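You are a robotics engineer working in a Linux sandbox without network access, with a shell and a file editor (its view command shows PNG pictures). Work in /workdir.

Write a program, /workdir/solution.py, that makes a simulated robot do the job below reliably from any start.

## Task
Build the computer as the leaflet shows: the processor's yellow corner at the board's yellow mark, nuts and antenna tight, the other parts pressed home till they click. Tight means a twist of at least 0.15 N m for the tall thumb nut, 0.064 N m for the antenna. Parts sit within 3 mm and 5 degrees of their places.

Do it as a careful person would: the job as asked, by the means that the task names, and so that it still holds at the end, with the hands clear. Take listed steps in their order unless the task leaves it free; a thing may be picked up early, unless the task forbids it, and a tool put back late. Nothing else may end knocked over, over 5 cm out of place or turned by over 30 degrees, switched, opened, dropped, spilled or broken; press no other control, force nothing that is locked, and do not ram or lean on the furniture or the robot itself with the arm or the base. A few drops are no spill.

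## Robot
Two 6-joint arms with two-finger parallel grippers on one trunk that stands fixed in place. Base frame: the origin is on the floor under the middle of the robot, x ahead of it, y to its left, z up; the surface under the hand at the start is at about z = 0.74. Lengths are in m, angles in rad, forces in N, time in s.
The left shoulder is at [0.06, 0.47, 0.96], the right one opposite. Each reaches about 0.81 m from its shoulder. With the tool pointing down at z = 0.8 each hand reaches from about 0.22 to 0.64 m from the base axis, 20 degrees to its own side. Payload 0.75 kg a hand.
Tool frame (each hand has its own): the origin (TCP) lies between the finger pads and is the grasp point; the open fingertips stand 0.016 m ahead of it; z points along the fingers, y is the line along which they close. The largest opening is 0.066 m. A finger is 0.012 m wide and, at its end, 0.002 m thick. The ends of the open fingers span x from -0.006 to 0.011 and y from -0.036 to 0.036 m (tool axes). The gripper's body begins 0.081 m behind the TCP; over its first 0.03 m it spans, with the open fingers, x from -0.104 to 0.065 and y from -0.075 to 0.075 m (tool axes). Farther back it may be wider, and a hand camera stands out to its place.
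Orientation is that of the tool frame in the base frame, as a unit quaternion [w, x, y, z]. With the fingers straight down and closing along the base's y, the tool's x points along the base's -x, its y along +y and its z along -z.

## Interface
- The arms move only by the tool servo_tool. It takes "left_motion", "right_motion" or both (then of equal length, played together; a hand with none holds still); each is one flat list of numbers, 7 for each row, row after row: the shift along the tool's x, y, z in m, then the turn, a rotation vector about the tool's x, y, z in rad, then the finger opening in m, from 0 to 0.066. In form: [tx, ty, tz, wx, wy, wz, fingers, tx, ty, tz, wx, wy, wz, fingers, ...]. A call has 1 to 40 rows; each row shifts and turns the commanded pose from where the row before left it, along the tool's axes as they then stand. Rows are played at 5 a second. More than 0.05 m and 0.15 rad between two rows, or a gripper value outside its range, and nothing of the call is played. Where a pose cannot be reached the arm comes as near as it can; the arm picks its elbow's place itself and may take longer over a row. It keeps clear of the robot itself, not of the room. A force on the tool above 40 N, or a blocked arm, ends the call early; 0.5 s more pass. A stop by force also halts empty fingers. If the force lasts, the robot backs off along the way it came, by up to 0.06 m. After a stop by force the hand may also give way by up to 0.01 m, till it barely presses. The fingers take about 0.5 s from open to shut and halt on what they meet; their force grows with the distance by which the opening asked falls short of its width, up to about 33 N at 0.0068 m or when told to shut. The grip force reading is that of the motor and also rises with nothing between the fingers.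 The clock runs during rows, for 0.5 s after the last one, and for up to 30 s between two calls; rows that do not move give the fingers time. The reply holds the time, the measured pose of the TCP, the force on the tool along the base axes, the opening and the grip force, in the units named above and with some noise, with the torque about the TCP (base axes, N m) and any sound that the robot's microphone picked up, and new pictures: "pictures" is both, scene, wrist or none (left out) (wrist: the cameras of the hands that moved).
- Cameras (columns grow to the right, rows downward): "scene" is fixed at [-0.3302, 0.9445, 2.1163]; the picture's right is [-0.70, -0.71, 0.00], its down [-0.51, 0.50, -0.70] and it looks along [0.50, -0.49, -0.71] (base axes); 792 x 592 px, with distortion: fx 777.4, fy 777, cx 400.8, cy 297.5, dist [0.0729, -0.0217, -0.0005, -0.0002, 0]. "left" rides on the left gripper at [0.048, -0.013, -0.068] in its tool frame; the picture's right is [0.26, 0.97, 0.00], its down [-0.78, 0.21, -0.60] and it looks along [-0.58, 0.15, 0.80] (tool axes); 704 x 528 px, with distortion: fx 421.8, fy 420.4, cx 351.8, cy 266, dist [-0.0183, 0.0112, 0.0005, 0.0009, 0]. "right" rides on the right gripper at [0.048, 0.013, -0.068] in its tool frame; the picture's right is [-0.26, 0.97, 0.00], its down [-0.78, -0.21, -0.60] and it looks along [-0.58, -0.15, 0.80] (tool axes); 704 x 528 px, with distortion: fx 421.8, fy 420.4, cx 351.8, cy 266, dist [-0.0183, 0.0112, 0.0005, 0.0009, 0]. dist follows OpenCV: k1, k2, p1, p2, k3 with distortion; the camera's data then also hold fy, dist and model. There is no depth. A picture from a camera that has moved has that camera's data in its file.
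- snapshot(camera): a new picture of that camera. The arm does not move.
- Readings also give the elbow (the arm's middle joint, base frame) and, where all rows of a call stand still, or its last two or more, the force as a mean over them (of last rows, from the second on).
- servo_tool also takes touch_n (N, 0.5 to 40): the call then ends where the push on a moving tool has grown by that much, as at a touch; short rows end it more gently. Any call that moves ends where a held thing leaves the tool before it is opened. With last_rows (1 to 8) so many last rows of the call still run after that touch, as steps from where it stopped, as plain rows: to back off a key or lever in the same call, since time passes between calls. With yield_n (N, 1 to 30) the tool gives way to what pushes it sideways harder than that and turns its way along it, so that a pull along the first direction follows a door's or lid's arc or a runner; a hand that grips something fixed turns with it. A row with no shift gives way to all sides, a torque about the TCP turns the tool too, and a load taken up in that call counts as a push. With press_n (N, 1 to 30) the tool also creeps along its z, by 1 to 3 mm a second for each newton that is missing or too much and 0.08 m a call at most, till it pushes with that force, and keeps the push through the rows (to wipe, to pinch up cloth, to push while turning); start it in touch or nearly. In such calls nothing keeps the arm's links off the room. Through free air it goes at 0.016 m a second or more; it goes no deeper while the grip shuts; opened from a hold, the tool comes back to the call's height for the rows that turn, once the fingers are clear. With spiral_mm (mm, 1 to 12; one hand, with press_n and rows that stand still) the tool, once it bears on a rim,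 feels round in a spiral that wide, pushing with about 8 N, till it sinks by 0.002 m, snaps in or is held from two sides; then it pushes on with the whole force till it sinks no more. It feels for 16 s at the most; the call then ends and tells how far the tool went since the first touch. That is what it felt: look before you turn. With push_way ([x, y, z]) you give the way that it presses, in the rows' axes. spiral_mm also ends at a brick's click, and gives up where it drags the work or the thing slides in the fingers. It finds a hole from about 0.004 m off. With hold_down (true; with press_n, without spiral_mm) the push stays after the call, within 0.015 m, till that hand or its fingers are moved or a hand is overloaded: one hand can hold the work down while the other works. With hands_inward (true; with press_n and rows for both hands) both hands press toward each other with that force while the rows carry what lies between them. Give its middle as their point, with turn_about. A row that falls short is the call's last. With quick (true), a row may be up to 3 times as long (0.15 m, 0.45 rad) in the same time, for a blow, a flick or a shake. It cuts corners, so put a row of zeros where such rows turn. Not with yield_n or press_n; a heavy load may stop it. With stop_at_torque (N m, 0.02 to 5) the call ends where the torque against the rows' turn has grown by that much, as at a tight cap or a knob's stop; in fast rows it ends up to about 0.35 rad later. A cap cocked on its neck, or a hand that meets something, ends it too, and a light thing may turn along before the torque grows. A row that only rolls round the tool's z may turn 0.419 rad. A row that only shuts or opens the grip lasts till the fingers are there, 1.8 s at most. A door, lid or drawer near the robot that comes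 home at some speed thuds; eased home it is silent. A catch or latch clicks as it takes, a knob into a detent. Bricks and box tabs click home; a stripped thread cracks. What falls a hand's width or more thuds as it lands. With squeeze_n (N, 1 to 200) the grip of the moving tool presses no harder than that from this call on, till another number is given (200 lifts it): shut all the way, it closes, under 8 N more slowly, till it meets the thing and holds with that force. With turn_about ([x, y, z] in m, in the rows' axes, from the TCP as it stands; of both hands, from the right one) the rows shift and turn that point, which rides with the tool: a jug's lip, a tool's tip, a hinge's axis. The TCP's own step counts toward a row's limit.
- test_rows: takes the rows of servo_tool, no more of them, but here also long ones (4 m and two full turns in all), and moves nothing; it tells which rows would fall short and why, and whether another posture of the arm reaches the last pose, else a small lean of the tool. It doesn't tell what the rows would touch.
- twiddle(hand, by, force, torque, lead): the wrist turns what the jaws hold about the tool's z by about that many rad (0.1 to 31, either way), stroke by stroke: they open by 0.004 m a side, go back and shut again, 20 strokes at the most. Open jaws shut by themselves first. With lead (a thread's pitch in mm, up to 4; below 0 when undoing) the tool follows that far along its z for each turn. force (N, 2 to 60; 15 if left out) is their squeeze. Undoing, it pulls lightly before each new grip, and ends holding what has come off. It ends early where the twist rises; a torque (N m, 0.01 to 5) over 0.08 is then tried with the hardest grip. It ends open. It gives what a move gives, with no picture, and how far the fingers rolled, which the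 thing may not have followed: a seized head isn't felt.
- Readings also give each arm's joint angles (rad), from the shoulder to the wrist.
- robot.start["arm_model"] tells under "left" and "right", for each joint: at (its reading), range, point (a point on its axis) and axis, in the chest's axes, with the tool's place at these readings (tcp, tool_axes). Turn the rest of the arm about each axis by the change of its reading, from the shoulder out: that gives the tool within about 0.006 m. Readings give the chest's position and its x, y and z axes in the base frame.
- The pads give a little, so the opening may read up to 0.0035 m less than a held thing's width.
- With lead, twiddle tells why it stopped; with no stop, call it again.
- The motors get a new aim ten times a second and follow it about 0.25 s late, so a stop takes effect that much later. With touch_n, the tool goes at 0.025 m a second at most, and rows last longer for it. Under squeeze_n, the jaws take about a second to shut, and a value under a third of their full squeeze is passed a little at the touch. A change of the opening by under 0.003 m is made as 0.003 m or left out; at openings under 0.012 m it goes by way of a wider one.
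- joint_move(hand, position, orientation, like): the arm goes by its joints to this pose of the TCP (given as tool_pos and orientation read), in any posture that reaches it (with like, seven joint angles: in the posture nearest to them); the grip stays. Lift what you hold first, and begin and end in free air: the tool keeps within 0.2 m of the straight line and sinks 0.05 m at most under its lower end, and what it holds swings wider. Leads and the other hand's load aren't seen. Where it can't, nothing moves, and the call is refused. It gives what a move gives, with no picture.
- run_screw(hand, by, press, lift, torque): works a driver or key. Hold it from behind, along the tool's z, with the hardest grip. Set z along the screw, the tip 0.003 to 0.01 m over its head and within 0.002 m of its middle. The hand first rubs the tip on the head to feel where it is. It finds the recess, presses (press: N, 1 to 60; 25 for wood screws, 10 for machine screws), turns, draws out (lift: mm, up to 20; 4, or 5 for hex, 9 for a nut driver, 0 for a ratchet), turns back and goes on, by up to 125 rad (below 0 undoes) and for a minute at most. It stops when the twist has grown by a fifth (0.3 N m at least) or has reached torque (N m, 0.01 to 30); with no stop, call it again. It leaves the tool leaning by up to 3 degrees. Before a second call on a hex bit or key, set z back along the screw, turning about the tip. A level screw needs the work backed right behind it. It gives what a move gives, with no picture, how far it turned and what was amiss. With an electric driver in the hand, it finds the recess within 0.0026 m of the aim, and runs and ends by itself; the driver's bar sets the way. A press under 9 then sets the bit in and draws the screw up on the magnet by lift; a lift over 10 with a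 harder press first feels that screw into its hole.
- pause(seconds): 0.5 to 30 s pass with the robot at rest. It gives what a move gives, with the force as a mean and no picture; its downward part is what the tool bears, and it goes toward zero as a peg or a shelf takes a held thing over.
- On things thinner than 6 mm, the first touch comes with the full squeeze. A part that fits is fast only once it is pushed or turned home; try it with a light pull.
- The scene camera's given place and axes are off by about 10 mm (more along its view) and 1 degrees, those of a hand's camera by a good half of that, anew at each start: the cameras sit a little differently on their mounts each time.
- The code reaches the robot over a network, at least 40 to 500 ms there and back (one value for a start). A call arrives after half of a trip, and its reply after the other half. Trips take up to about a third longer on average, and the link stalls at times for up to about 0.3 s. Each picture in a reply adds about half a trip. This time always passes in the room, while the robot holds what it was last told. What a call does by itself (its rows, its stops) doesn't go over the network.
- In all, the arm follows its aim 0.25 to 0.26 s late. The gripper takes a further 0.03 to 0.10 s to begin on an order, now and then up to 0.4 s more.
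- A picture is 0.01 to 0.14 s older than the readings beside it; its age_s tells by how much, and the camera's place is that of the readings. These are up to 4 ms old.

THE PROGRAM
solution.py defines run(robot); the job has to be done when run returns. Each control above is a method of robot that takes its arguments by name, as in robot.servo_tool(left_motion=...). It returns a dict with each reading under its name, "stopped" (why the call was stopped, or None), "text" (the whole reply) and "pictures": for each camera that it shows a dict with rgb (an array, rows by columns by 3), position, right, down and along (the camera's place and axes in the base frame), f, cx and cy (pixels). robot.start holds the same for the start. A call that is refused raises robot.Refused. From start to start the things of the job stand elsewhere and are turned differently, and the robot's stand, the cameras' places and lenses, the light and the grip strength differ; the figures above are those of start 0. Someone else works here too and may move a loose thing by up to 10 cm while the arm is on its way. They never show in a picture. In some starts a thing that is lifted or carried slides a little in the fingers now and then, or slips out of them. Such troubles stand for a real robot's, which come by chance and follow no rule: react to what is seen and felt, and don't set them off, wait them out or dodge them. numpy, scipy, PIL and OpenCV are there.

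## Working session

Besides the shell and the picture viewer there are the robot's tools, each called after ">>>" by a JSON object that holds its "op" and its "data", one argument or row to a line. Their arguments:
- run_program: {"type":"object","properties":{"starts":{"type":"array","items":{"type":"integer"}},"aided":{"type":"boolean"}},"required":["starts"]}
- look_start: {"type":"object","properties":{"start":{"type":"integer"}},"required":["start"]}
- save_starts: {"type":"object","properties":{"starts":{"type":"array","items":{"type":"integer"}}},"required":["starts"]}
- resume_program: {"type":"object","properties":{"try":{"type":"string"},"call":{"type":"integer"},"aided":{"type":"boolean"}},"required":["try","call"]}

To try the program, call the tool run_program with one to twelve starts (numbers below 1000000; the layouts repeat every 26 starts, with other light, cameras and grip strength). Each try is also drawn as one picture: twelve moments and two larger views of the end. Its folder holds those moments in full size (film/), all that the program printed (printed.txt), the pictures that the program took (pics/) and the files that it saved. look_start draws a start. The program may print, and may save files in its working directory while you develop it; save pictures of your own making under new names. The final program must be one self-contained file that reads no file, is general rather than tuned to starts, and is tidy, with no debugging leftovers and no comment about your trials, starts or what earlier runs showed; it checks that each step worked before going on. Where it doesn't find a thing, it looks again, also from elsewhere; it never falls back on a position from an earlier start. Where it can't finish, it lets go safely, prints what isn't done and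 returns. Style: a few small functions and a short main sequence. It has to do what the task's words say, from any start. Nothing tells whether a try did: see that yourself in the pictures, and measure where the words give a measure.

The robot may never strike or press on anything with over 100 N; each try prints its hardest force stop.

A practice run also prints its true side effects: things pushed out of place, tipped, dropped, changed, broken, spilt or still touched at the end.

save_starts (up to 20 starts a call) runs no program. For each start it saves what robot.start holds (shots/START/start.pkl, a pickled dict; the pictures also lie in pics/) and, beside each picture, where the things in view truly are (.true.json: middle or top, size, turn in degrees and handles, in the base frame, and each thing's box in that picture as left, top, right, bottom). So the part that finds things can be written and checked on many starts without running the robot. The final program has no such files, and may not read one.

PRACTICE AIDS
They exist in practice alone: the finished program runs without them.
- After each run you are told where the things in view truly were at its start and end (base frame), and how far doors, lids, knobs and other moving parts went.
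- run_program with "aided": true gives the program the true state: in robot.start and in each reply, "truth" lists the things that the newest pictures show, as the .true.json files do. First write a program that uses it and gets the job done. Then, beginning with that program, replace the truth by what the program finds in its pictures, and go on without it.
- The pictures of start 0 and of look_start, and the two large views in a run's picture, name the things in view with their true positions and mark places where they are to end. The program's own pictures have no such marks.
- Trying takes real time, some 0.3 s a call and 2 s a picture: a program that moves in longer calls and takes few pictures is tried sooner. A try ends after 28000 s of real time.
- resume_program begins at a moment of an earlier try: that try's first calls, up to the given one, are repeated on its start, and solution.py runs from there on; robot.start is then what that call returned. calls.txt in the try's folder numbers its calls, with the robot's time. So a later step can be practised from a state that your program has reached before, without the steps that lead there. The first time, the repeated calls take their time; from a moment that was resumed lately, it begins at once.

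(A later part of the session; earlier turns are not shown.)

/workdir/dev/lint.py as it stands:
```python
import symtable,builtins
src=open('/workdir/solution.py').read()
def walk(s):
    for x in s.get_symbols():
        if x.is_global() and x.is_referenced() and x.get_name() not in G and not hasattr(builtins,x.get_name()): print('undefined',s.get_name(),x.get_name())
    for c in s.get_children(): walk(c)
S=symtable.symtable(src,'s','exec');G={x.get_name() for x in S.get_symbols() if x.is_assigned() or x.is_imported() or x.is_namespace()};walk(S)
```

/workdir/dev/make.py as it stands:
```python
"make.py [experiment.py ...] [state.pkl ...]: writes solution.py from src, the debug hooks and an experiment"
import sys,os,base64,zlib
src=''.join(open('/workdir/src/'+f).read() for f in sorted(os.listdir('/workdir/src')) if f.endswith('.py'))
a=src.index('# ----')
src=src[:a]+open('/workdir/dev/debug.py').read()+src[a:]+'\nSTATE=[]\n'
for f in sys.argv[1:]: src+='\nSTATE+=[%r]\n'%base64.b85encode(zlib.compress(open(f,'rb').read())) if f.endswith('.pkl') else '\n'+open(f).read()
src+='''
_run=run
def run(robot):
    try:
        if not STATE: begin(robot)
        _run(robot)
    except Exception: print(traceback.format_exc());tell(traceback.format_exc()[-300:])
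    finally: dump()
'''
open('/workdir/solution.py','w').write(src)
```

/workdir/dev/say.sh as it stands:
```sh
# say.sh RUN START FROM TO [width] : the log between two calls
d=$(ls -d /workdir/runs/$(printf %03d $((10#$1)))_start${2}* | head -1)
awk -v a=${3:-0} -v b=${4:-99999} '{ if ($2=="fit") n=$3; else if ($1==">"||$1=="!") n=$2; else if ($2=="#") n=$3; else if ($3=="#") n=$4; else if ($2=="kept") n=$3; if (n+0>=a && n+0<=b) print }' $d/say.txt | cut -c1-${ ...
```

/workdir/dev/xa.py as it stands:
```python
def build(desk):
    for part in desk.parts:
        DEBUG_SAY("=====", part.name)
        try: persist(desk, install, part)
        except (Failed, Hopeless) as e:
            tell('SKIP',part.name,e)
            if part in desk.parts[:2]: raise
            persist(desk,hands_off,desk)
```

```bash
cd /workdir && python3 dev/make.py dev/xa.py && python3 dev/lint.py
```

```text
(no output)
```

>>> {"op": "run_program", "data": {
  "starts": [310,295,288,312,313,314,315,316,317,318,319,320],
  "aided": true
}}

```text
start 310: the program ran to its end; ended at 2005 s after 1097 calls; force stops 1, the hardest at 40 N; side effects: none; picture: runs/060_start310/film.png
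truly, at the start (base frame, m): processor middle [0.666, 0.312, 0.759], turned -98.0 degrees; cooler middle [0.777, 0.396, 0.754], turned -56.0 degrees; tall thumb nut middle [0.621, 0.488, 0.76], turned -102.0 degrees; tall thumb nut middle [0.569, 0.545, 0.76], turned -100.0 degrees; cooler fan middle [0.717, 0.536, 0.748], turned -60.0 degrees; red memory stick middle [0.507, 0.413, 0.763], turned -85.0 degrees; white memory stick middle [0.504, 0.451, 0.763], turned -85.0 degrees; white memory stick middle [0.511, 0.376, 0.763], turned -85.0 degrees; red memory stick middle [0.514, 0.338, 0.763], turned -85.0 degrees; graphics card middle [0.635, -0.233, 0.782], turned -88.0 degrees; sound card middle [0.586, -0.235, 0.773], turned -88.0 degrees; teal drive middle [0.499, -0.11, 0.794], turned -90.0 degrees; teal drive middle [0.5, -0.158, 0.794], turned -90.0 degrees; purple heat sink middle [0.382, -0.24, 0.748], turned -119.0 degrees; yellow flash stick middle [0.253, -0.019, 0.77], turned -52.0 degrees; antenna middle [0.289, -0.066, 0.801], turned -52.0 degrees
truly, at the end (base frame, m): cooler middle [0.433, 0.148, 0.783], turned -89.0 degrees; tall thumb nut middle [0.387, 0.146, 0.793], turned -175.0 degrees; tall thumb nut middle [0.479, 0.148, 0.793], turned -149.0 degrees; cooler fan middle [0.433, 0.148, 0.805], turned -179.0 degrees; red memory stick middle [0.429, 0.228, 0.778], turned -89.0 degrees; white memory stick middle [0.43, 0.205, 0.778], turned -89.0 degrees; white memory stick middle [0.432, 0.089, 0.779], turned -89.0 degrees; red memory stick middle [0.433, 0.066, 0.778], turned -88.0 degrees; graphics card middle [0.33, 0.165, 0.798], turned -89.0 degrees; sound card middle [0.282, 0.179, 0.788], turned -88.0 degrees; teal drive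 middle [0.456, 0.012, 0.801], turned -89.0 degrees; teal drive middle [0.457, -0.019, 0.801], turned -89.0 degrees; purple heat sink middle [0.313, 0.048, 0.768], turned 91.0 degrees; yellow flash stick middle [0.356, -0.01, 0.777], turned -88.0 degrees; antenna middle [0.296, -0.011, 0.808], turned -86.0 degrees; memory holder middle [0.504, 0.397, 0.75], turned -84.0 degrees
322 mishap the fingers have slipped off the thumb nut
965 mishap I have lost sight of the graphics card
975 mishap I have lost sight of the graphics card
The computer is built.
calls 1097 pictures 254 clock 2004.9 cpu 130

start 295: the program ran to its end; ended at 2206 s after 1051 calls; force stops 0; side effects: none; picture: runs/060_start295/film.png
truly, at the start (base frame, m): processor middle [0.73, 0.291, 0.759], turned -88.0 degrees; cooler middle [0.789, 0.381, 0.754], turned -78.0 degrees; tall thumb nut middle [0.484, 0.494, 0.76], turned -85.0 degrees; tall thumb nut middle [0.46, 0.424, 0.76], turned -92.0 degrees; cooler fan middle [0.679, 0.48, 0.748], turned -78.0 degrees; red memory stick middle [0.564, 0.346, 0.763], turned -91.0 degrees; white memory stick middle [0.564, 0.384, 0.763], turned -91.0 degrees; white memory stick middle [0.563, 0.308, 0.763], turned -91.0 degrees; red memory stick middle [0.563, 0.27, 0.763], turned -91.0 degrees; graphics card middle [0.698, -0.264, 0.782], turned -84.0 degrees; sound card middle [0.648, -0.269, 0.773], turned -84.0 degrees; teal drive middle [0.551, -0.159, 0.794], turned -96.0 degrees; teal drive middle [0.546, -0.206, 0.794], turned -96.0 degrees; purple heat sink middle [0.558, -0.299, 0.748], turned -97.0 degrees; yellow flash stick middle [0.351, -0.155, 0.77], turned -73.0 degrees; antenna middle [0.368, -0.213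, 0.801], turned -73.0 degrees
truly, at the end (base frame, m): cooler middle [0.449, 0.099, 0.783], turned -88.0 degrees; tall thumb nut middle [0.495, 0.099, 0.793], turned -65.0 degrees; tall thumb nut middle [0.403, 0.097, 0.793], turned -165.0 degrees; cooler fan middle [0.449, 0.099, 0.805], turned -179.0 degrees; red memory stick middle [0.445, 0.179, 0.778], turned -89.0 degrees; white memory stick middle [0.445, 0.156, 0.778], turned -89.0 degrees; white memory stick middle [0.448, 0.04, 0.778], turned -89.0 degrees; red memory stick middle [0.448, 0.017, 0.778], turned -88.0 degrees; graphics card middle [0.346, 0.116, 0.798], turned -88.0 degrees; sound card middle [0.298, 0.13, 0.788], turned -88.0 degrees; teal drive middle [0.472, -0.068, 0.801], turned -89.0 degrees; teal drive middle [0.472, -0.037, 0.801], turned -88.0 degrees; purple heat sink middle [0.329, 0.0, 0.768], turned -89.0 degrees; yellow flash stick middle [0.372, -0.059, 0.777], turned -89.0 degrees; antenna middle [0.312, -0.06, 0.808], turned -71.0 degrees; antenna holder middle [0.357, -0.187, 0.751], turned -74.0 degrees
The computer is built.
calls 1051 pictures 227 clock 2206.0 cpu 111

start 288: the program ran to its end; ended at 1960 s after 1011 calls; force stops 0; side effects: none; picture: runs/060_start288/film.png
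truly, at the start (base frame, m): processor middle [0.622, 0.287, 0.759], turned -73.0 degrees; cooler middle [0.738, 0.364, 0.754], turned -84.0 degrees; tall thumb nut middle [0.508, 0.501, 0.76], turned -90.0 degrees; tall thumb nut middle [0.632, 0.463, 0.76], turned -102.0 degrees; cooler fan middle [0.745, 0.471, 0.748], turned -59.0 degrees; red memory stick middle [0.463, 0.364, 0.763], turned -80.0 degrees; white memory stick middle [0.456, 0.401, 0.763], turned -80.0 degrees; white memory stick middle [0.47, 0.326, 0.763], turned -80.0 degrees; red memory stick middle [0.477, 0.289, 0.763], turned -80.0 degrees; graphics card middle [0.704, -0.275, 0.782], turned -101.0 degrees; sound card middle [0.655, -0.266, 0.773], turned -101.0 degrees; teal drive middle [0.544, -0.157, 0.794], turned -94.0 degrees; teal drive middle [0.541, -0.205, 0.794], turned -94.0 degrees; purple heat sink middle [0.554, -0.337, 0.748], turned -123.0 degrees; yellow flash stick middle [0.327, -0.081, 0.77], turned -95.0 degrees; antenna middle [0.321, -0.141, 0.801], turned -95.0 degrees
truly, at the end (base frame, m): cooler middle [0.45, 0.106, 0.783], turned -90.0 degrees; tall thumb nut middle [0.496, 0.106, 0.793], turned 74.0 degrees; tall thumb nut middle [0.404, 0.106, 0.793], turned -177.0 degrees; cooler fan middle [0.45, 0.106, 0.805], turned 180.0 degrees; red memory stick middle [0.448, 0.187, 0.779], turned -90.0 degrees; white memory stick middle [0.448, 0.164, 0.778], turned -90.0 degrees; white memory stick middle [0.448, 0.048, 0.778], turned 90.0 degrees; red memory stick middle [0.449, 0.025, 0.778], turned 91.0 degrees; graphics card middle [0.348, 0.126, 0.798], turned -89.0 degrees; sound card middle [0.3, 0.141, 0.788], turned -89.0 degrees; teal drive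 middle [0.471, -0.061, 0.801], turned -90.0 degrees; teal drive middle [0.471, -0.03, 0.801], turned -90.0 degrees; purple heat sink middle [0.329, 0.01, 0.768], turned -90.0 degrees; yellow flash stick middle [0.371, -0.049, 0.777], turned -90.0 degrees; antenna middle [0.311, -0.049, 0.808], turned -105.0 degrees; memory holder middle [0.461, 0.347, 0.75], turned -79.0 degrees
The computer is built.
calls 1011 pictures 238 clock 1959.9 cpu 130

start 312: the program ran to its end; ended at 1893 s after 994 calls; force stops 0; side effects: none; picture: runs/060_start312/film.png
truly, at the start (base frame, m): processor middle [0.684, 0.275, 0.759], turned -75.0 degrees; cooler middle [0.758, 0.378, 0.754], turned -78.0 degrees; tall thumb nut middle [0.635, 0.505, 0.76], turned -124.0 degrees; tall thumb nut middle [0.45, 0.476, 0.76], turned -79.0 degrees; cooler fan middle [0.634, 0.353, 0.748], turned -94.0 degrees; red memory stick middle [0.468, 0.359, 0.763], turned -99.0 degrees; white memory stick middle [0.474, 0.396, 0.763], turned -99.0 degrees; white memory stick middle [0.462, 0.321, 0.763], turned -99.0 degrees; red memory stick middle [0.456, 0.284, 0.763], turned -99.0 degrees; graphics card middle [0.71, -0.28, 0.782], turned -95.0 degrees; sound card middle [0.661, -0.275, 0.773], turned -95.0 degrees; teal drive middle [0.565, -0.153, 0.794], turned -90.0 degrees; teal drive middle [0.565, -0.201, 0.794], turned -90.0 degrees; purple heat sink middle [0.535, -0.275, 0.748], turned -128.0 degrees; yellow flash stick middle [0.331, -0.161, 0.77], turned -69.0 degrees; antenna middle [0.352, -0.217, 0.801], turned -69.0 degrees
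truly, at the end (base frame, m): cooler middle [0.449, 0.096, 0.783], turned -90.0 degrees; tall thumb nut middle [0.404, 0.096, 0.793], turned 146.0 degrees; tall thumb nut middle [0.496, 0.096, 0.793], turned -34.0 degrees; cooler fan middle [0.449, 0.096, 0.805], turned -89.0 degrees; red memory stick middle [0.447, 0.177, 0.778], turned -89.0 degrees; white memory stick middle [0.447, 0.154, 0.778], turned -89.0 degrees; white memory stick middle [0.448, 0.038, 0.778], turned 91.0 degrees; red memory stick middle [0.448, 0.015, 0.778], turned 91.0 degrees; graphics card middle [0.347, 0.115, 0.798], turned -89.0 degrees; sound card middle [0.299, 0.13, 0.788], turned -88.0 degrees; teal drive middle [0.471, -0.04, 0.801], turned -89.0 degrees; teal drive middle [0.471, -0.071, 0.801], turned -89.0 degrees; purple heat sink middle [0.329, -0.001, 0.768], turned -90.0 degrees; yellow flash stick middle [0.371, -0.06, 0.777], turned -90.0 degrees; antenna middle [0.311, -0.06, 0.808], turned -71.0 degrees; memory holder middle [0.46, 0.341, 0.75], turned -99.0 degrees
The computer is built.
calls 994 pictures 225 clock 1893.2 cpu 108

start 313: the program ran to its end; ended at 1869 s after 990 calls; force stops 0; side effects: none; picture: runs/060_start313/film.png
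truly, at the start (base frame, m): processor middle [0.682, 0.31, 0.759], turned -102.0 degrees; cooler middle [0.678, 0.437, 0.754], turned -90.0 degrees; tall thumb nut middle [0.57, 0.554, 0.76], turned -60.0 degrees; tall thumb nut middle [0.396, 0.415, 0.76], turned -106.0 degrees; cooler fan middle [0.643, 0.566, 0.748], turned -106.0 degrees; red memory stick middle [0.517, 0.412, 0.763], turned -84.0 degrees; white memory stick middle [0.514, 0.45, 0.763], turned -84.0 degrees; white memory stick middle [0.521, 0.374, 0.763], turned -84.0 degrees; red memory stick middle [0.525, 0.337, 0.763], turned -84.0 degrees; graphics card middle [0.67, -0.21, 0.782], turned -94.0 degrees; sound card middle [0.621, -0.207, 0.773], turned -94.0 degrees; teal drive middle [0.506, -0.12, 0.794], turned -90.0 degrees; teal drive middle [0.506, -0.168, 0.794], turned -90.0 degrees; purple heat sink middle [0.544, -0.268, 0.748], turned -66.0 degrees; yellow flash stick middle [0.379, -0.154, 0.77], turned -117.0 degrees; antenna middle [0.352, -0.208, 0.801], turned -117.0 degrees
truly, at the end (base frame, m): cooler middle [0.412, 0.148, 0.783], turned -89.0 degrees; tall thumb nut middle [0.458, 0.148, 0.793], turned -100.0 degrees; tall thumb nut middle [0.366, 0.147, 0.793], turned 169.0 degrees; cooler fan middle [0.412, 0.148, 0.805], turned -89.0 degrees; red memory stick middle [0.409, 0.228, 0.778], turned -90.0 degrees; white memory stick middle [0.409, 0.205, 0.778], turned -90.0 degrees; white memory stick middle [0.41, 0.089, 0.778], turned -89.0 degrees; red memory stick middle [0.41, 0.066, 0.778], turned -89.0 degrees; graphics card middle [0.309, 0.166, 0.798], turned -89.0 degrees; sound card middle [0.206, 0.183, 0.744], turned -85.0 degrees; teal drive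 middle [0.433, 0.011, 0.801], turned -90.0 degrees; teal drive middle [0.433, -0.02, 0.801], turned -90.0 degrees; purple heat sink middle [0.291, 0.05, 0.768], turned -89.0 degrees; yellow flash stick middle [0.333, -0.009, 0.777], turned -90.0 degrees; antenna middle [0.273, -0.009, 0.808], turned -70.0 degrees; memory holder middle [0.516, 0.394, 0.75], turned -83.0 degrees
115 mishap I have lost the cooler
281 mishap I have lost the thumb nut
928 mishap I have lost the sound card
SKIP sound card I cannot find the sound card
Not done: sound card
calls 990 pictures 238 clock 1868.9 cpu 160

start 314: the program ran to its end; ended at 2112 s after 1060 calls; force stops 0; side effects: none; picture: runs/060_start314/film.png
truly, at the start (base frame, m): processor middle [0.622, 0.287, 0.759], turned -73.0 degrees; cooler middle [0.738, 0.363, 0.754], turned -84.0 degrees; tall thumb nut middle [0.508, 0.501, 0.76], turned -90.0 degrees; tall thumb nut middle [0.632, 0.463, 0.76], turned -102.0 degrees; cooler fan middle [0.745, 0.471, 0.748], turned -59.0 degrees; red memory stick middle [0.463, 0.364, 0.763], turned -80.0 degrees; white memory stick middle [0.456, 0.401, 0.763], turned -80.0 degrees; white memory stick middle [0.47, 0.326, 0.763], turned -80.0 degrees; red memory stick middle [0.477, 0.289, 0.763], turned -80.0 degrees; graphics card middle [0.704, -0.275, 0.782], turned -101.0 degrees; sound card middle [0.655, -0.266, 0.773], turned -101.0 degrees; teal drive middle [0.544, -0.157, 0.794], turned -94.0 degrees; teal drive middle [0.541, -0.205, 0.794], turned -94.0 degrees; purple heat sink middle [0.554, -0.337, 0.748], turned -123.0 degrees; yellow flash stick middle [0.327, -0.081, 0.77], turned -95.0 degrees; antenna middle [0.321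, -0.141, 0.801], turned -95.0 degrees
truly, at the end (base frame, m): cooler middle [0.45, 0.104, 0.783], turned -90.0 degrees; tall thumb nut middle [0.497, 0.104, 0.793], turned 124.0 degrees; tall thumb nut middle [0.405, 0.103, 0.793], turned 130.0 degrees; cooler fan middle [0.45, 0.104, 0.805], turned -180.0 degrees; red memory stick middle [0.449, 0.184, 0.778], turned -90.0 degrees; white memory stick middle [0.449, 0.161, 0.778], turned -90.0 degrees; white memory stick middle [0.449, 0.045, 0.778], turned 91.0 degrees; red memory stick middle [0.449, 0.022, 0.778], turned 91.0 degrees; graphics card middle [0.348, 0.123, 0.798], turned -89.0 degrees; sound card middle [0.3, 0.138, 0.788], turned -89.0 degrees; teal drive middle [0.472, -0.032, 0.801], turned -90.0 degrees; teal drive middle [0.472, -0.063, 0.801], turned -90.0 degrees; purple heat sink middle [0.329, 0.007, 0.768], turned -90.0 degrees; yellow flash stick middle [0.372, -0.052, 0.777], turned -90.0 degrees; antenna middle [0.312, -0.052, 0.808], turned -101.0 degrees; memory holder middle [0.463, 0.346, 0.75], turned -80.0 degrees
The computer is built.
calls 1060 pictures 251 clock 2111.5 cpu 126

start 315: the program ran to its end; ended at 1973 s after 1040 calls; force stops 0; side effects: none; picture: runs/060_start315/film.png
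truly, at the start (base frame, m): processor middle [0.554, 0.218, 0.759], turned -108.0 degrees; cooler middle [0.77, 0.279, 0.754], turned -56.0 degrees; tall thumb nut middle [0.589, 0.304, 0.76], turned -99.0 degrees; tall thumb nut middle [0.542, 0.294, 0.76], turned -79.0 degrees; cooler fan middle [0.704, 0.435, 0.748], turned -96.0 degrees; red memory stick middle [0.408, 0.284, 0.763], turned -80.0 degrees; white memory stick middle [0.401, 0.322, 0.763], turned -80.0 degrees; white memory stick middle [0.415, 0.247, 0.763], turned -80.0 degrees; red memory stick middle [0.421, 0.21, 0.763], turned -80.0 degrees; graphics card middle [0.658, -0.27, 0.782], turned -77.0 degrees; sound card middle [0.61, -0.281, 0.773], turned -77.0 degrees; teal drive middle [0.497, -0.225, 0.794], turned -96.0 degrees; teal drive middle [0.492, -0.272, 0.794], turned -96.0 degrees; purple heat sink middle [0.511, -0.365, 0.748], turned -80.0 degrees; yellow flash stick middle [0.315, -0.142, 0.77], turned -65.0 degrees; antenna middle [0.34, -0.196, 0.801], turned -65.0 degrees
truly, at the end (base frame, m): cooler middle [0.392, 0.048, 0.783], turned -90.0 degrees; tall thumb nut middle [0.347, 0.046, 0.793], turned 164.0 degrees; tall thumb nut middle [0.439, 0.047, 0.793], turned -142.0 degrees; cooler fan middle [0.392, 0.048, 0.805], turned -89.0 degrees; red memory stick middle [0.391, 0.128, 0.778], turned -89.0 degrees; white memory stick middle [0.391, 0.105, 0.779], turned -90.0 degrees; white memory stick middle [0.391, -0.011, 0.779], turned 91.0 degrees; red memory stick middle [0.392, -0.034, 0.778], turned 91.0 degrees; graphics card middle [0.29, 0.066, 0.798], turned -89.0 degrees; sound card middle [0.243, 0.081, 0.788], turned -89.0 degrees; teal drive middle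 [0.396, -0.178, 0.762], turned -90.0 degrees; teal drive middle [0.414, -0.089, 0.801], turned -89.0 degrees; purple heat sink middle [0.272, -0.05, 0.768], turned 91.0 degrees; yellow flash stick middle [0.314, -0.109, 0.777], turned -90.0 degrees; antenna middle [0.254, -0.109, 0.808], turned -102.0 degrees; memory holder middle [0.407, 0.269, 0.75], turned -79.0 degrees
185 mishap I have lost the thumb nut
695 mishap I have lost the drive
716 mishap I cannot reach the board
725 mishap I cannot reach the board
734 mishap I cannot reach the board
743 mishap I cannot reach the board
752 mishap I cannot reach the board
SKIP drive I cannot reach the board
Not done: drive
calls 1040 pictures 233 clock 1973.2 cpu 144

start 316: the program ran to its end; ended at 2194 s after 941 calls; force stops 1, the hardest at 45 N; side effects: none; picture: runs/060_start316/film.png
truly, at the start (base frame, m): processor middle [0.715, 0.222, 0.759], turned -124.0 degrees; cooler middle [0.694, 0.385, 0.754], turned -97.0 degrees; tall thumb nut middle [0.432, 0.464, 0.76], turned -111.0 degrees; tall thumb nut middle [0.568, 0.468, 0.76], turned -108.0 degrees; cooler fan middle [0.633, 0.469, 0.748], turned -89.0 degrees; red memory stick middle [0.508, 0.35, 0.763], turned -82.0 degrees; white memory stick middle [0.502, 0.387, 0.763], turned -82.0 degrees; white memory stick middle [0.513, 0.312, 0.763], turned -82.0 degrees; red memory stick middle [0.518, 0.275, 0.763], turned -82.0 degrees; graphics card middle [0.653, -0.251, 0.782], turned -100.0 degrees; sound card middle [0.605, -0.242, 0.773], turned -100.0 degrees; teal drive middle [0.505, -0.166, 0.794], turned -90.0 degrees; teal drive middle [0.505, -0.214, 0.794], turned -90.0 degrees; purple heat sink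 middle [0.442, -0.315, 0.748], turned -102.0 degrees; yellow flash stick middle [0.347, -0.132, 0.77], turned -90.0 degrees; antenna middle [0.347, -0.192, 0.801], turned -90.0 degrees
truly, at the end (base frame, m): cooler middle [0.444, 0.092, 0.783], turned -90.0 degrees; tall thumb nut middle [0.491, 0.091, 0.793], turned 142.0 degrees; tall thumb nut middle [0.399, 0.091, 0.793], turned 175.0 degrees; cooler fan middle [0.444, 0.092, 0.805], turned -89.0 degrees; red memory stick middle [0.443, 0.172, 0.778], turned -90.0 degrees; white memory stick middle [0.443, 0.149, 0.778], turned -90.0 degrees; white memory stick middle [0.443, 0.033, 0.778], turned -90.0 degrees; red memory stick middle [0.443, 0.01, 0.778], turned -90.0 degrees; graphics card middle [0.343, 0.111, 0.798], turned -89.0 degrees; sound card middle [0.295, 0.126, 0.788], turned -89.0 degrees; teal drive middle [0.465, -0.045, 0.801], turned -90.0 degrees; teal drive middle [0.465, -0.076, 0.801], turned -90.0 degrees; purple heat sink middle [0.323, -0.005, 0.768], turned -90.0 degrees; yellow flash stick middle [0.365, -0.064, 0.777], turned -90.0 degrees; antenna middle [0.305, -0.064, 0.808], turned -53.0 degrees; memory holder middle [0.507, 0.332, 0.75], turned -81.0 degrees
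840 mishap the fingers do not get round the graphics card
The computer is built.
calls 941 pictures 221 clock 2193.5 cpu 111

start 317: the program ran to its end; ended at 1859 s after 1007 calls; force stops 0; side effects: none; picture: runs/060_start317/film.png
truly, at the start (base frame, m): processor middle [0.622, 0.237, 0.759], turned -98.0 degrees; cooler middle [0.645, 0.319, 0.754], turned -98.0 degrees; tall thumb nut middle [0.558, 0.421, 0.76], turned -73.0 degrees; tall thumb nut middle [0.463, 0.436, 0.76], turned -96.0 degrees; cooler fan middle [0.693, 0.409, 0.748], turned -101.0 degrees; red memory stick middle [0.474, 0.307, 0.763], turned -96.0 degrees; white memory stick middle [0.478, 0.345, 0.763], turned -96.0 degrees; white memory stick middle [0.47, 0.269, 0.763], turned -96.0 degrees; red memory stick middle [0.466, 0.231, 0.763], turned -96.0 degrees; graphics card middle [0.663, -0.276, 0.782], turned -66.0 degrees; sound card middle [0.618, -0.297, 0.773], turned -66.0 degrees; teal drive middle [0.488, -0.222, 0.794], turned -92.0 degrees; teal drive middle [0.487, -0.27, 0.794], turned -92.0 degrees; purple heat sink middle [0.486, -0.335, 0.748], turned -79.0 degrees; yellow flash stick middle [0.378, -0.192, 0.77], turned -70.0 degrees; antenna middle [0.398, -0.249, 0.801], turned -70.0 degrees
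truly, at the end (base frame, m): cooler middle [0.393, 0.047, 0.783], turned -90.0 degrees; tall thumb nut middle [0.347, 0.046, 0.793], turned -144.0 degrees; tall thumb nut middle [0.439, 0.048, 0.793], turned 95.0 degrees; cooler fan middle [0.393, 0.047, 0.805], turned -88.0 degrees; red memory stick middle [0.389, 0.128, 0.778], turned -89.0 degrees; white memory stick middle [0.39, 0.105, 0.778], turned -89.0 degrees; white memory stick middle [0.392, -0.011, 0.778], turned 91.0 degrees; red memory stick middle [0.392, -0.034, 0.778], turned 92.0 degrees; graphics card middle [0.29, 0.065, 0.798], turned -89.0 degrees; sound card middle [0.242, 0.079, 0.788], turned -89.0 degrees; teal drive middle [0.415, -0.089, 0.801], turned -89.0 degrees; teal drive middle [0.416, -0.12, 0.801], turned -89.0 degrees; purple heat sink middle [0.273, -0.051, 0.768], turned -89.0 degrees; yellow flash stick middle [0.316, -0.109, 0.778], turned -89.0 degrees; antenna middle [0.256, -0.111, 0.808], turned -112.0 degrees; memory holder middle [0.468, 0.29, 0.75], turned -95.0 degrees
The computer is built.
calls 1007 pictures 228 clock 1859.4 cpu 106

start 318: the program ran to its end; ended at 1952 s after 942 calls; force stops 0; side effects: none; picture: runs/060_start318/film.png
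truly, at the start (base frame, m): processor middle [0.645, 0.212, 0.759], turned -108.0 degrees; cooler middle [0.605, 0.324, 0.754], turned -96.0 degrees; tall thumb nut middle [0.641, 0.413, 0.76], turned -113.0 degrees; tall thumb nut middle [0.49, 0.41, 0.76], turned -116.0 degrees; cooler fan middle [0.594, 0.478, 0.748], turned -100.0 degrees; red memory stick middle [0.422, 0.313, 0.763], turned -85.0 degrees; white memory stick middle [0.419, 0.351, 0.763], turned -85.0 degrees; white memory stick middle [0.426, 0.276, 0.763], turned -85.0 degrees; red memory stick middle [0.429, 0.238, 0.763], turned -85.0 degrees; graphics card middle [0.67, -0.311, 0.782], turned -93.0 degrees; sound card middle [0.621, -0.308, 0.773], turned -93.0 degrees; teal drive middle [0.515, -0.223, 0.794], turned -72.0 degrees; teal drive middle [0.53, -0.268, 0.794], turned -72.0 degrees; purple heat sink middle [0.476, -0.349, 0.748], turned -92.0 degrees; yellow flash stick middle [0.38, -0.195, 0.77], turned -58.0 degrees; antenna middle [0.412, -0.246, 0.801], turned -58.0 degrees
truly, at the end (base frame, m): cooler middle [0.394, 0.044, 0.783], turned -89.0 degrees; tall thumb nut middle [0.348, 0.044, 0.793], turned 168.0 degrees; tall thumb nut middle [0.44, 0.044, 0.793], turned 111.0 degrees; cooler fan middle [0.394, 0.044, 0.805], turned -89.0 degrees; red memory stick middle [0.392, 0.125, 0.778], turned -89.0 degrees; white memory stick middle [0.392, 0.102, 0.779], turned -90.0 degrees; white memory stick middle [0.393, -0.014, 0.778], turned 91.0 degrees; red memory stick middle [0.393, -0.037, 0.778], turned 91.0 degrees; graphics card middle [0.292, 0.063, 0.798], turned -89.0 degrees; sound card middle [0.244, 0.077, 0.788], turned -89.0 degrees; teal drive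 middle [0.416, -0.092, 0.801], turned -89.0 degrees; teal drive middle [0.416, -0.123, 0.801], turned -89.0 degrees; purple heat sink middle [0.273, -0.053, 0.768], turned -89.0 degrees; yellow flash stick middle [0.316, -0.112, 0.778], turned -89.0 degrees; antenna middle [0.256, -0.112, 0.808], turned -90.0 degrees; memory holder middle [0.42, 0.297, 0.75], turned -84.0 degrees
The computer is built.
calls 942 pictures 233 clock 1951.7 cpu 104

start 319: the program ran to its end; ended at 2088 s after 961 calls; force stops 0; side effects: none; picture: runs/060_start319/film.png
truly, at the start (base frame, m): processor middle [0.682, 0.282, 0.759], turned -72.0 degrees; cooler middle [0.711, 0.37, 0.754], turned -98.0 degrees; tall thumb nut middle [0.496, 0.416, 0.76], turned -90.0 degrees; tall thumb nut middle [0.436, 0.479, 0.76], turned -81.0 degrees; cooler fan middle [0.728, 0.488, 0.748], turned -65.0 degrees; red memory stick middle [0.506, 0.32, 0.763], turned -90.0 degrees; white memory stick middle [0.506, 0.358, 0.763], turned -90.0 degrees; white memory stick middle [0.506, 0.282, 0.763], turned -90.0 degrees; red memory stick middle [0.506, 0.244, 0.763], turned -90.0 degrees; graphics card middle [0.672, -0.265, 0.782], turned -63.0 degrees; sound card middle [0.628, -0.288, 0.773], turned -63.0 degrees; teal drive middle [0.496, -0.171, 0.794], turned -97.0 degrees; teal drive middle [0.491, -0.219, 0.794], turned -97.0 degrees; purple heat sink middle [0.479, -0.323, 0.748], turned -97.0 degrees; yellow flash stick middle [0.405, -0.225, 0.77], turned -101.0 degrees; antenna middle [0.394, -0.284, 0.801], turned -101.0 degrees
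truly, at the end (base frame, m): cooler middle [0.44, 0.095, 0.783], turned -89.0 degrees; tall thumb nut middle [0.486, 0.095, 0.793], turned -42.0 degrees; tall thumb nut middle [0.394, 0.094, 0.793], turned -150.0 degrees; cooler fan middle [0.44, 0.095, 0.805], turned -179.0 degrees; red memory stick middle [0.437, 0.175, 0.778], turned -89.0 degrees; white memory stick middle [0.437, 0.152, 0.778], turned -89.0 degrees; white memory stick middle [0.439, 0.036, 0.778], turned -89.0 degrees; red memory stick middle [0.439, 0.013, 0.778], turned -89.0 degrees; graphics card middle [0.337, 0.113, 0.798], turned -89.0 degrees; sound card middle [0.289, 0.127, 0.788], turned -88.0 degrees; teal drive middle [0.462, -0.041, 0.801], turned -89.0 degrees; teal drive middle [0.462, -0.072, 0.801], turned -89.0 degrees; purple heat sink middle [0.319, -0.003, 0.768], turned -89.0 degrees; yellow flash stick middle [0.362, -0.062, 0.777], turned -89.0 degrees; antenna middle [0.302, -0.063, 0.808], turned -55.0 degrees; antenna holder middle [0.398, -0.256, 0.751], turned -101.0 degrees
The computer is built.
calls 961 pictures 220 clock 2088.2 cpu 112

start 320: the program ran to its end; ended at 1886 s after 996 calls; force stops 0; side effects: none; picture: runs/060_start320/film.png
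truly, at the start (base frame, m): processor middle [0.741, 0.292, 0.759], turned -108.0 degrees; cooler middle [0.693, 0.421, 0.754], turned -110.0 degrees; tall thumb nut middle [0.526, 0.441, 0.76], turned -67.0 degrees; tall thumb nut middle [0.578, 0.414, 0.76], turned -99.0 degrees; cooler fan middle [0.639, 0.514, 0.748], turned -89.0 degrees; red memory stick middle [0.357, 0.388, 0.763], turned -78.0 degrees; white memory stick middle [0.349, 0.425, 0.763], turned -78.0 degrees; white memory stick middle [0.365, 0.351, 0.763], turned -78.0 degrees; red memory stick middle [0.373, 0.314, 0.763], turned -78.0 degrees; graphics card middle [0.691, -0.197, 0.782], turned -74.0 degrees; sound card middle [0.643, -0.21, 0.773], turned -74.0 degrees; teal drive middle [0.522, -0.122, 0.794], turned -79.0 degrees; teal drive middle [0.531, -0.169, 0.794], turned -79.0 degrees; purple heat sink middle [0.385, -0.18, 0.748], turned -81.0 degrees; yellow flash stick middle [0.359, -0.059, 0.77], turned -104.0 degrees; antenna middle [0.345, -0.117, 0.801], turned -104.0 degrees
truly, at the end (base frame, m): cooler middle [0.423, 0.146, 0.783], turned -89.0 degrees; tall thumb nut middle [0.47, 0.145, 0.793], turned -109.0 degrees; tall thumb nut middle [0.378, 0.144, 0.793], turned -147.0 degrees; cooler fan middle [0.423, 0.146, 0.805], turned -88.0 degrees; red memory stick middle [0.421, 0.226, 0.778], turned -89.0 degrees; white memory stick middle [0.421, 0.203, 0.778], turned -90.0 degrees; white memory stick middle [0.422, 0.087, 0.778], turned 91.0 degrees; red memory stick middle [0.423, 0.064, 0.778], turned 91.0 degrees; graphics card middle [0.321, 0.163, 0.798], turned -89.0 degrees; sound card middle [0.273, 0.178, 0.788], turned -89.0 degrees; teal drive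 middle [0.445, 0.009, 0.801], turned -89.0 degrees; teal drive middle [0.446, -0.022, 0.801], turned -89.0 degrees; purple heat sink middle [0.303, 0.047, 0.768], turned -89.0 degrees; yellow flash stick middle [0.346, -0.011, 0.777], turned -89.0 degrees; antenna middle [0.286, -0.012, 0.808], turned -84.0 degrees; memory holder middle [0.358, 0.371, 0.75], turned -77.0 degrees
136 mishap I have lost the cooler
The computer is built.
calls 996 pictures 234 clock 1885.9 cpu 129
```

```bash
cd /workdir && for a in "313 105 150" "313 272 300" "313 918 935" "315 175 200" "315 686 720" "320 128 150"; do echo "=== $a"; bash dev/say.sh 060 $a 190 | grep -v " fit \|recognise" | head -24; done
```

```text
=== 313 105 150
  > 105 [-0.8  0.4  0.5 -0.2  0.   0.1] [-0.5  0.5  0.5 -0.1 -0.4  0.2] 0.8 F [-3.3  5.3  7. ] true z 23 [ 4.6  7.4 -0.2] 0
press 5 # 106 p [413.1 153.5 784.3] lag [ 0. 18. -0. -7.  1.  4.] F [-5.8  7.1  7.6] gap 32.9
  > 107 [-0.5  0.4  0.4 -0.2  0.1  0.4] [-0.3  0.4  0.4 -0.  -0.5  0.4] 0.77 F [-4.4  6.5  8.4] true z 23 [ 4.7  7.5 -0.2] 0
  > 111 [-0.5  0.4  0.3  0.  -0.4  0.3] [-0.8  0.3  0.5  0.5  0.   0.1] 0.72 F [ 2.6 -2.8 -7.7] true z 23 [ 4.   7.6 -0.1] 0
== kept 111 placed processor t 197.3
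   . ===== cooler
   . right travel [ 0.3  -0.46  1.02] spare 0.007 1
   . plan [ -2.6   0.   33.5   0.  -20.    0. ] 0.0 [-0.05  0.93  1.08  0.01  0.77 -0.07] [-0.85  0.53  1.76  0.42  0.66 -1.17]
   . left travel [0.675 0.448 0.816] spare 0.007 2
115 mishap I have lost the cooler
== kept 115 mishap  t 208.0
   . left travel [0.568 0.456 1.01 ] spare 0.007 1
   . plan [  8.6  -0.   33.   61.6  -0.  169.1] 180.0 [-0.01  1.09  0.89  0.04  0.46 -0.07] [-0.98  0.53  1.94  1.2   0.6  -1.99]
   . left travel [0.757 0.477 0.814] spare 0.007 1
   . at grip [ 0.6 -0.8  0.2  0.3  0.2 -0. ]
shut # 137 p [758.4 476.9 772.8] lag [  0.   4.   2. -13.  -5.  21.] F [-21.6   1.    3.3] gap 55.5
shut # 138 p [758.5 476.9 772.8] lag [  0.   4.   3. -13.  -5.  21.] F [-18.7  -0.2   3.2] gap 55.5
haul # 139 p [755.3 477.6 773.3] lag [  0. -42.   1.  -9.  -1.   9.] F [12.9 -0.9 -8.2] gap 55.5
haul # 140 p [757.  477.4 779.8] lag [  0. -48.  -2. -10.  -0.  14.] F [17.2 -0.9 -9.6] gap 55.5
haul # 141 p [759.  477.8 786.5] lag [ -1. -45.  -7. -16.   5.  19.] F [13.9  0.3 -8.3] gap 55.5
haul # 142 p [758.1 476.8 796.6] lag [ -2. -44.  -8. -11.   3.  11.] F [24.3 -0.2 -8.3] gap 55.5
haul # 143 p [758.8 476.6 807.9] lag [ -2. -46.  -8.  -4.   8.   6.] F [15.3  0.1 -8.9] gap 55.5
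== kept 143 picked cooler t 246.7
   . left travel [0.409 0.153 0.84 ] spare 0.0056 2
=== 313 272 300
   . at grip [ 0.1  0.5 -0.1  0.   0.2 -0. ]
shut # 278 p [397.4 423.2 783.5] lag [ 1.  3. -0. -5.  1. 14.] F [-4.8  2.3  1.9] gap 19.4
shut # 279 p [397.6 423.1 783.5] lag [ 1.  3.  0. -5.  1. 14.] F [-4.8  0.9  2.6] gap 19.4
haul # 280 p [396.4 423.3 794. ] lag [  1. -31.  -0.  -2.  -4.  11.] F [ 0.4 -0.3 -8.2] gap 19.4
  ! 281 servo_tool {} stopped in row 4 (left hand): the held thing left the tool; the commanded pose is now the measured one []
281 mishap I have lost the thumb nut
== kept 281 mishap  t 518.5
   . left travel [0.29  0.442 1.01 ] spare 0.007 1
   . plan [ 1.7  0.  44.4  0.  10.   0. ] -60.0 [-0.15  0.42  2.   -0.04  0.88 -0.11] [-0.83  0.62  1.48  0.03  1.2   0.2 ]
   . left travel [0.399 0.421 0.827] spare 0.007 1
   . at grip [ 0.6  0.1 -0.2 -0.   0.1  0.3]
=== 313 918 935
   . at grip [-0.2 -0.4 -0.5 -0.1  0.   0.3]
shut # 922 p [ 592.9 -191.3  798.4] lag [-1.  5. -0.  1.  5.  2.] F [ 1.6 -1.4  5.8] gap 7.2
shut # 923 p [ 592.9 -191.4  798.4] lag [-0.  5. -1. -1.  5.  2.] F [ 2.  -0.8  6.9] gap 7.2
haul # 924 p [ 590.8 -191.3  802.2] lag [ -4. -39.  -3.   5.   5.   7.] F [16.7  6.2 -6.1] gap 7.2
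haul # 925 p [ 591.8 -190.4  808.3] lag [ -6. -42.  -4.   7.   7.   6.] F [ 5.8  3.3 -7.3] gap 7.2
haul # 926 p [ 590.9 -191.8  820.2] lag [ -6. -43.  -7.   6.   2.   3.] F [-0.8  0.5 -6.7] gap 7.0
haul # 927 p [ 592.8 -191.7  834.5] lag [ -6. -40. -13.   3.   9.   5.] F [ 0.8  1.7 -7.3] gap 7.0
== kept 927 picked sound card t 1701.0
   . right travel [0.266 0.179 0.842] spare 0.0023 4
928 mishap I have lost the sound card
== kept 928 mishap  t 1709.8
  ! 932 servo_tool {} None ['right hand out of reach, approached as far as the arm can: row 20 (row 20: the arm is stretched; short by 0.003 m and 0.0 rad)']
   . right travel [0.265 0.039 0.995] spare 0.007 1
=== 315 175 200
  > 175 [-0.6  1.3  7.   0.4  0.2 -0. ] [-0.8  1.4  6.6  0.4  0.2 -0. ] 0.84 F [ 0.2 -0.9  1.5] true z 35 [ 0.9  3.  -0.7] 0
press 5 # 176 p [395.1  59.2 803.7] lag [-1. 20. -0.  6.  0. 10.] F [-4.7  4.2  7.7] gap 55.5
  > 177 [-0.5  1.4 -0.3  0.4  0.   0. ] [-0.8  1.4 -0.1  0.5  0.  -0.1] 0.79 F [-4.8  4.6  7.5] true z 29 [ 0.9  3.  -0.4] 0
  > 181 [-0.7  1.4 -0.   0.7 -0.  -0.3] [-0.6  1.7 -0.6  1.3 -0.  -0.1] 0.79 F [ 4.3 -3.4 -7.8] true z 29 [ 1.   3.3 -0.9] 0
== kept 181 placed cooler t 325.4
   . ===== thumb nut
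   . right travel [ 0.3  -0.46  1.02] spare 0.007 1
   . plan [ -1.5   0.9  44.4  -2.6  -9.8 -29.9] -30.0 [-0.35  0.67  1.53 -0.03  0.76  0.15] [-0.84  0.8   1.16 -0.03  1.    0.14]
   . left travel [0.54  0.299 0.828] spare 0.007 2
185 mishap I have lost the thumb nut
== kept 185 mishap  t 336.2
   . left travel [0.453 0.334 1.007] spare 0.007 1
   . plan [ -8.7   0.   39.6   0.  -60.    0. ] -90.0 [-0.4   0.87  1.27  0.4   1.16  0.92] [-0.58  0.77  1.64 -1.57  0.81  2.17]
   . left travel [0.543 0.347 0.807] spare 0.0069 1
   . at grip [-0.2 -0.6  0.4  0.1  0.  -0.2]
=== 315 686 720
shut # 689 p [ 500.5 -222.4  840.2] lag [-0.  5. -0.  1.  3.  7.] F [-0.2  0.   5. ] gap 7.0
shut # 690 p [ 500.5 -222.4  840.2] lag [-0.  5. -1.  1.  5.  7.] F [-0.6  0.4  4.3] gap 7.0
haul # 691 p [ 500.2 -222.8  846.9] lag [ -0. -37.  -1.   1.   3.   5.] F [ 8.1  5.8 -5.9] gap 7.0
haul # 692 p [ 500.6 -223.   851.3] lag [  1. -39.   1.   2.   2.  10.] F [ 2.7  1.5 -7.8] gap 7.0
haul # 693 p [ 500.1 -222.6  863.7] lag [  3. -39.  -2.  -1.   3.  13.] F [ 0.7 -0.7 -8.3] gap 7.0
haul # 694 p [ 500.5 -222.6  875.6] lag [  4. -39.  -4.  -5.   5.  15.] F [ 0.7 -0.1 -7.8] gap 7.0
== kept 694 picked drive t 1305.9
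   . right travel [ 0.419 -0.117  0.894] spare 0.0046 3
  ! 695 servo_tool {} stopped in row 5 (right hand): the held thing left the tool; the commanded pose is now the measured one []
695 mishap I have lost the drive
== kept 695 mishap  t 1307.9
   . right travel [ 0.38  -0.216  0.998] spare 0.007 1
   . right travel [ 0.315 -0.175  0.998] spare 0.007 1
   . right travel [ 0.43  -0.257  0.998] spare 0.007 1
   . right travel [ 0.374 -0.353  0.998] spare 0.007 1
   . right travel [ 0.597 -0.342  0.998] spare 0.007 1
   . right travel [ 0.489 -0.497  0.998] spare 0.007 1
   . right travel [ 0.302 -0.23   0.998] spare 0.007 1
   . right travel [ 0.422 -0.243  0.929] spare 0.007 1
716 mishap I cannot reach the board
== kept 716 mishap  t 1356.4
   . left travel [0.339 0.128 1.007] spare 0.007 1
=== 320 128 150
  > 128 [ 0.4 -1.3  0.7 -0.5  0.1  0.4] [ 0.4 -1.1  0.8 -0.5  0.2  0.3] 0.59 F [0.3 0.6 9.2] true z 23 [ 0.1  8.1 -0. ] 1
  > 132 [ 0.5 -1.1  0.8 -0.4  0.2  0.2] [ 0.4 -0.7  0.5  0.1 -0.2 -0.3] 0.76 F [ 4.  -4.4 -6.5] true z 23 [ 0.1  7.9 -0.4] 0
== kept 132 placed processor t 236.9
   . ===== cooler
   . right travel [ 0.3  -0.46  1.02] spare 0.007 1
   . plan [  4.2  -0.   33.6  39.   -0.  175.7] 180.0 [-0.    0.94  1.09 -0.29  0.69  0.45] [-0.84  0.53  1.79  0.51  0.59 -1.31]
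   . left travel [0.684 0.437 0.815] spare 0.007 2
136 mishap I have lost the cooler
== kept 136 mishap  t 247.9
   . left travel [0.594 0.446 1.003] spare 0.007 1
   . left travel [0.514 0.488 1.003] spare 0.007 1
   . left travel [0.636 0.374 0.996] spare 0.007 1
   . left travel [0.366 0.342 1.003] spare 0.007 1
   . left travel [0.591 0.33  1.003] spare 0.007 1
```

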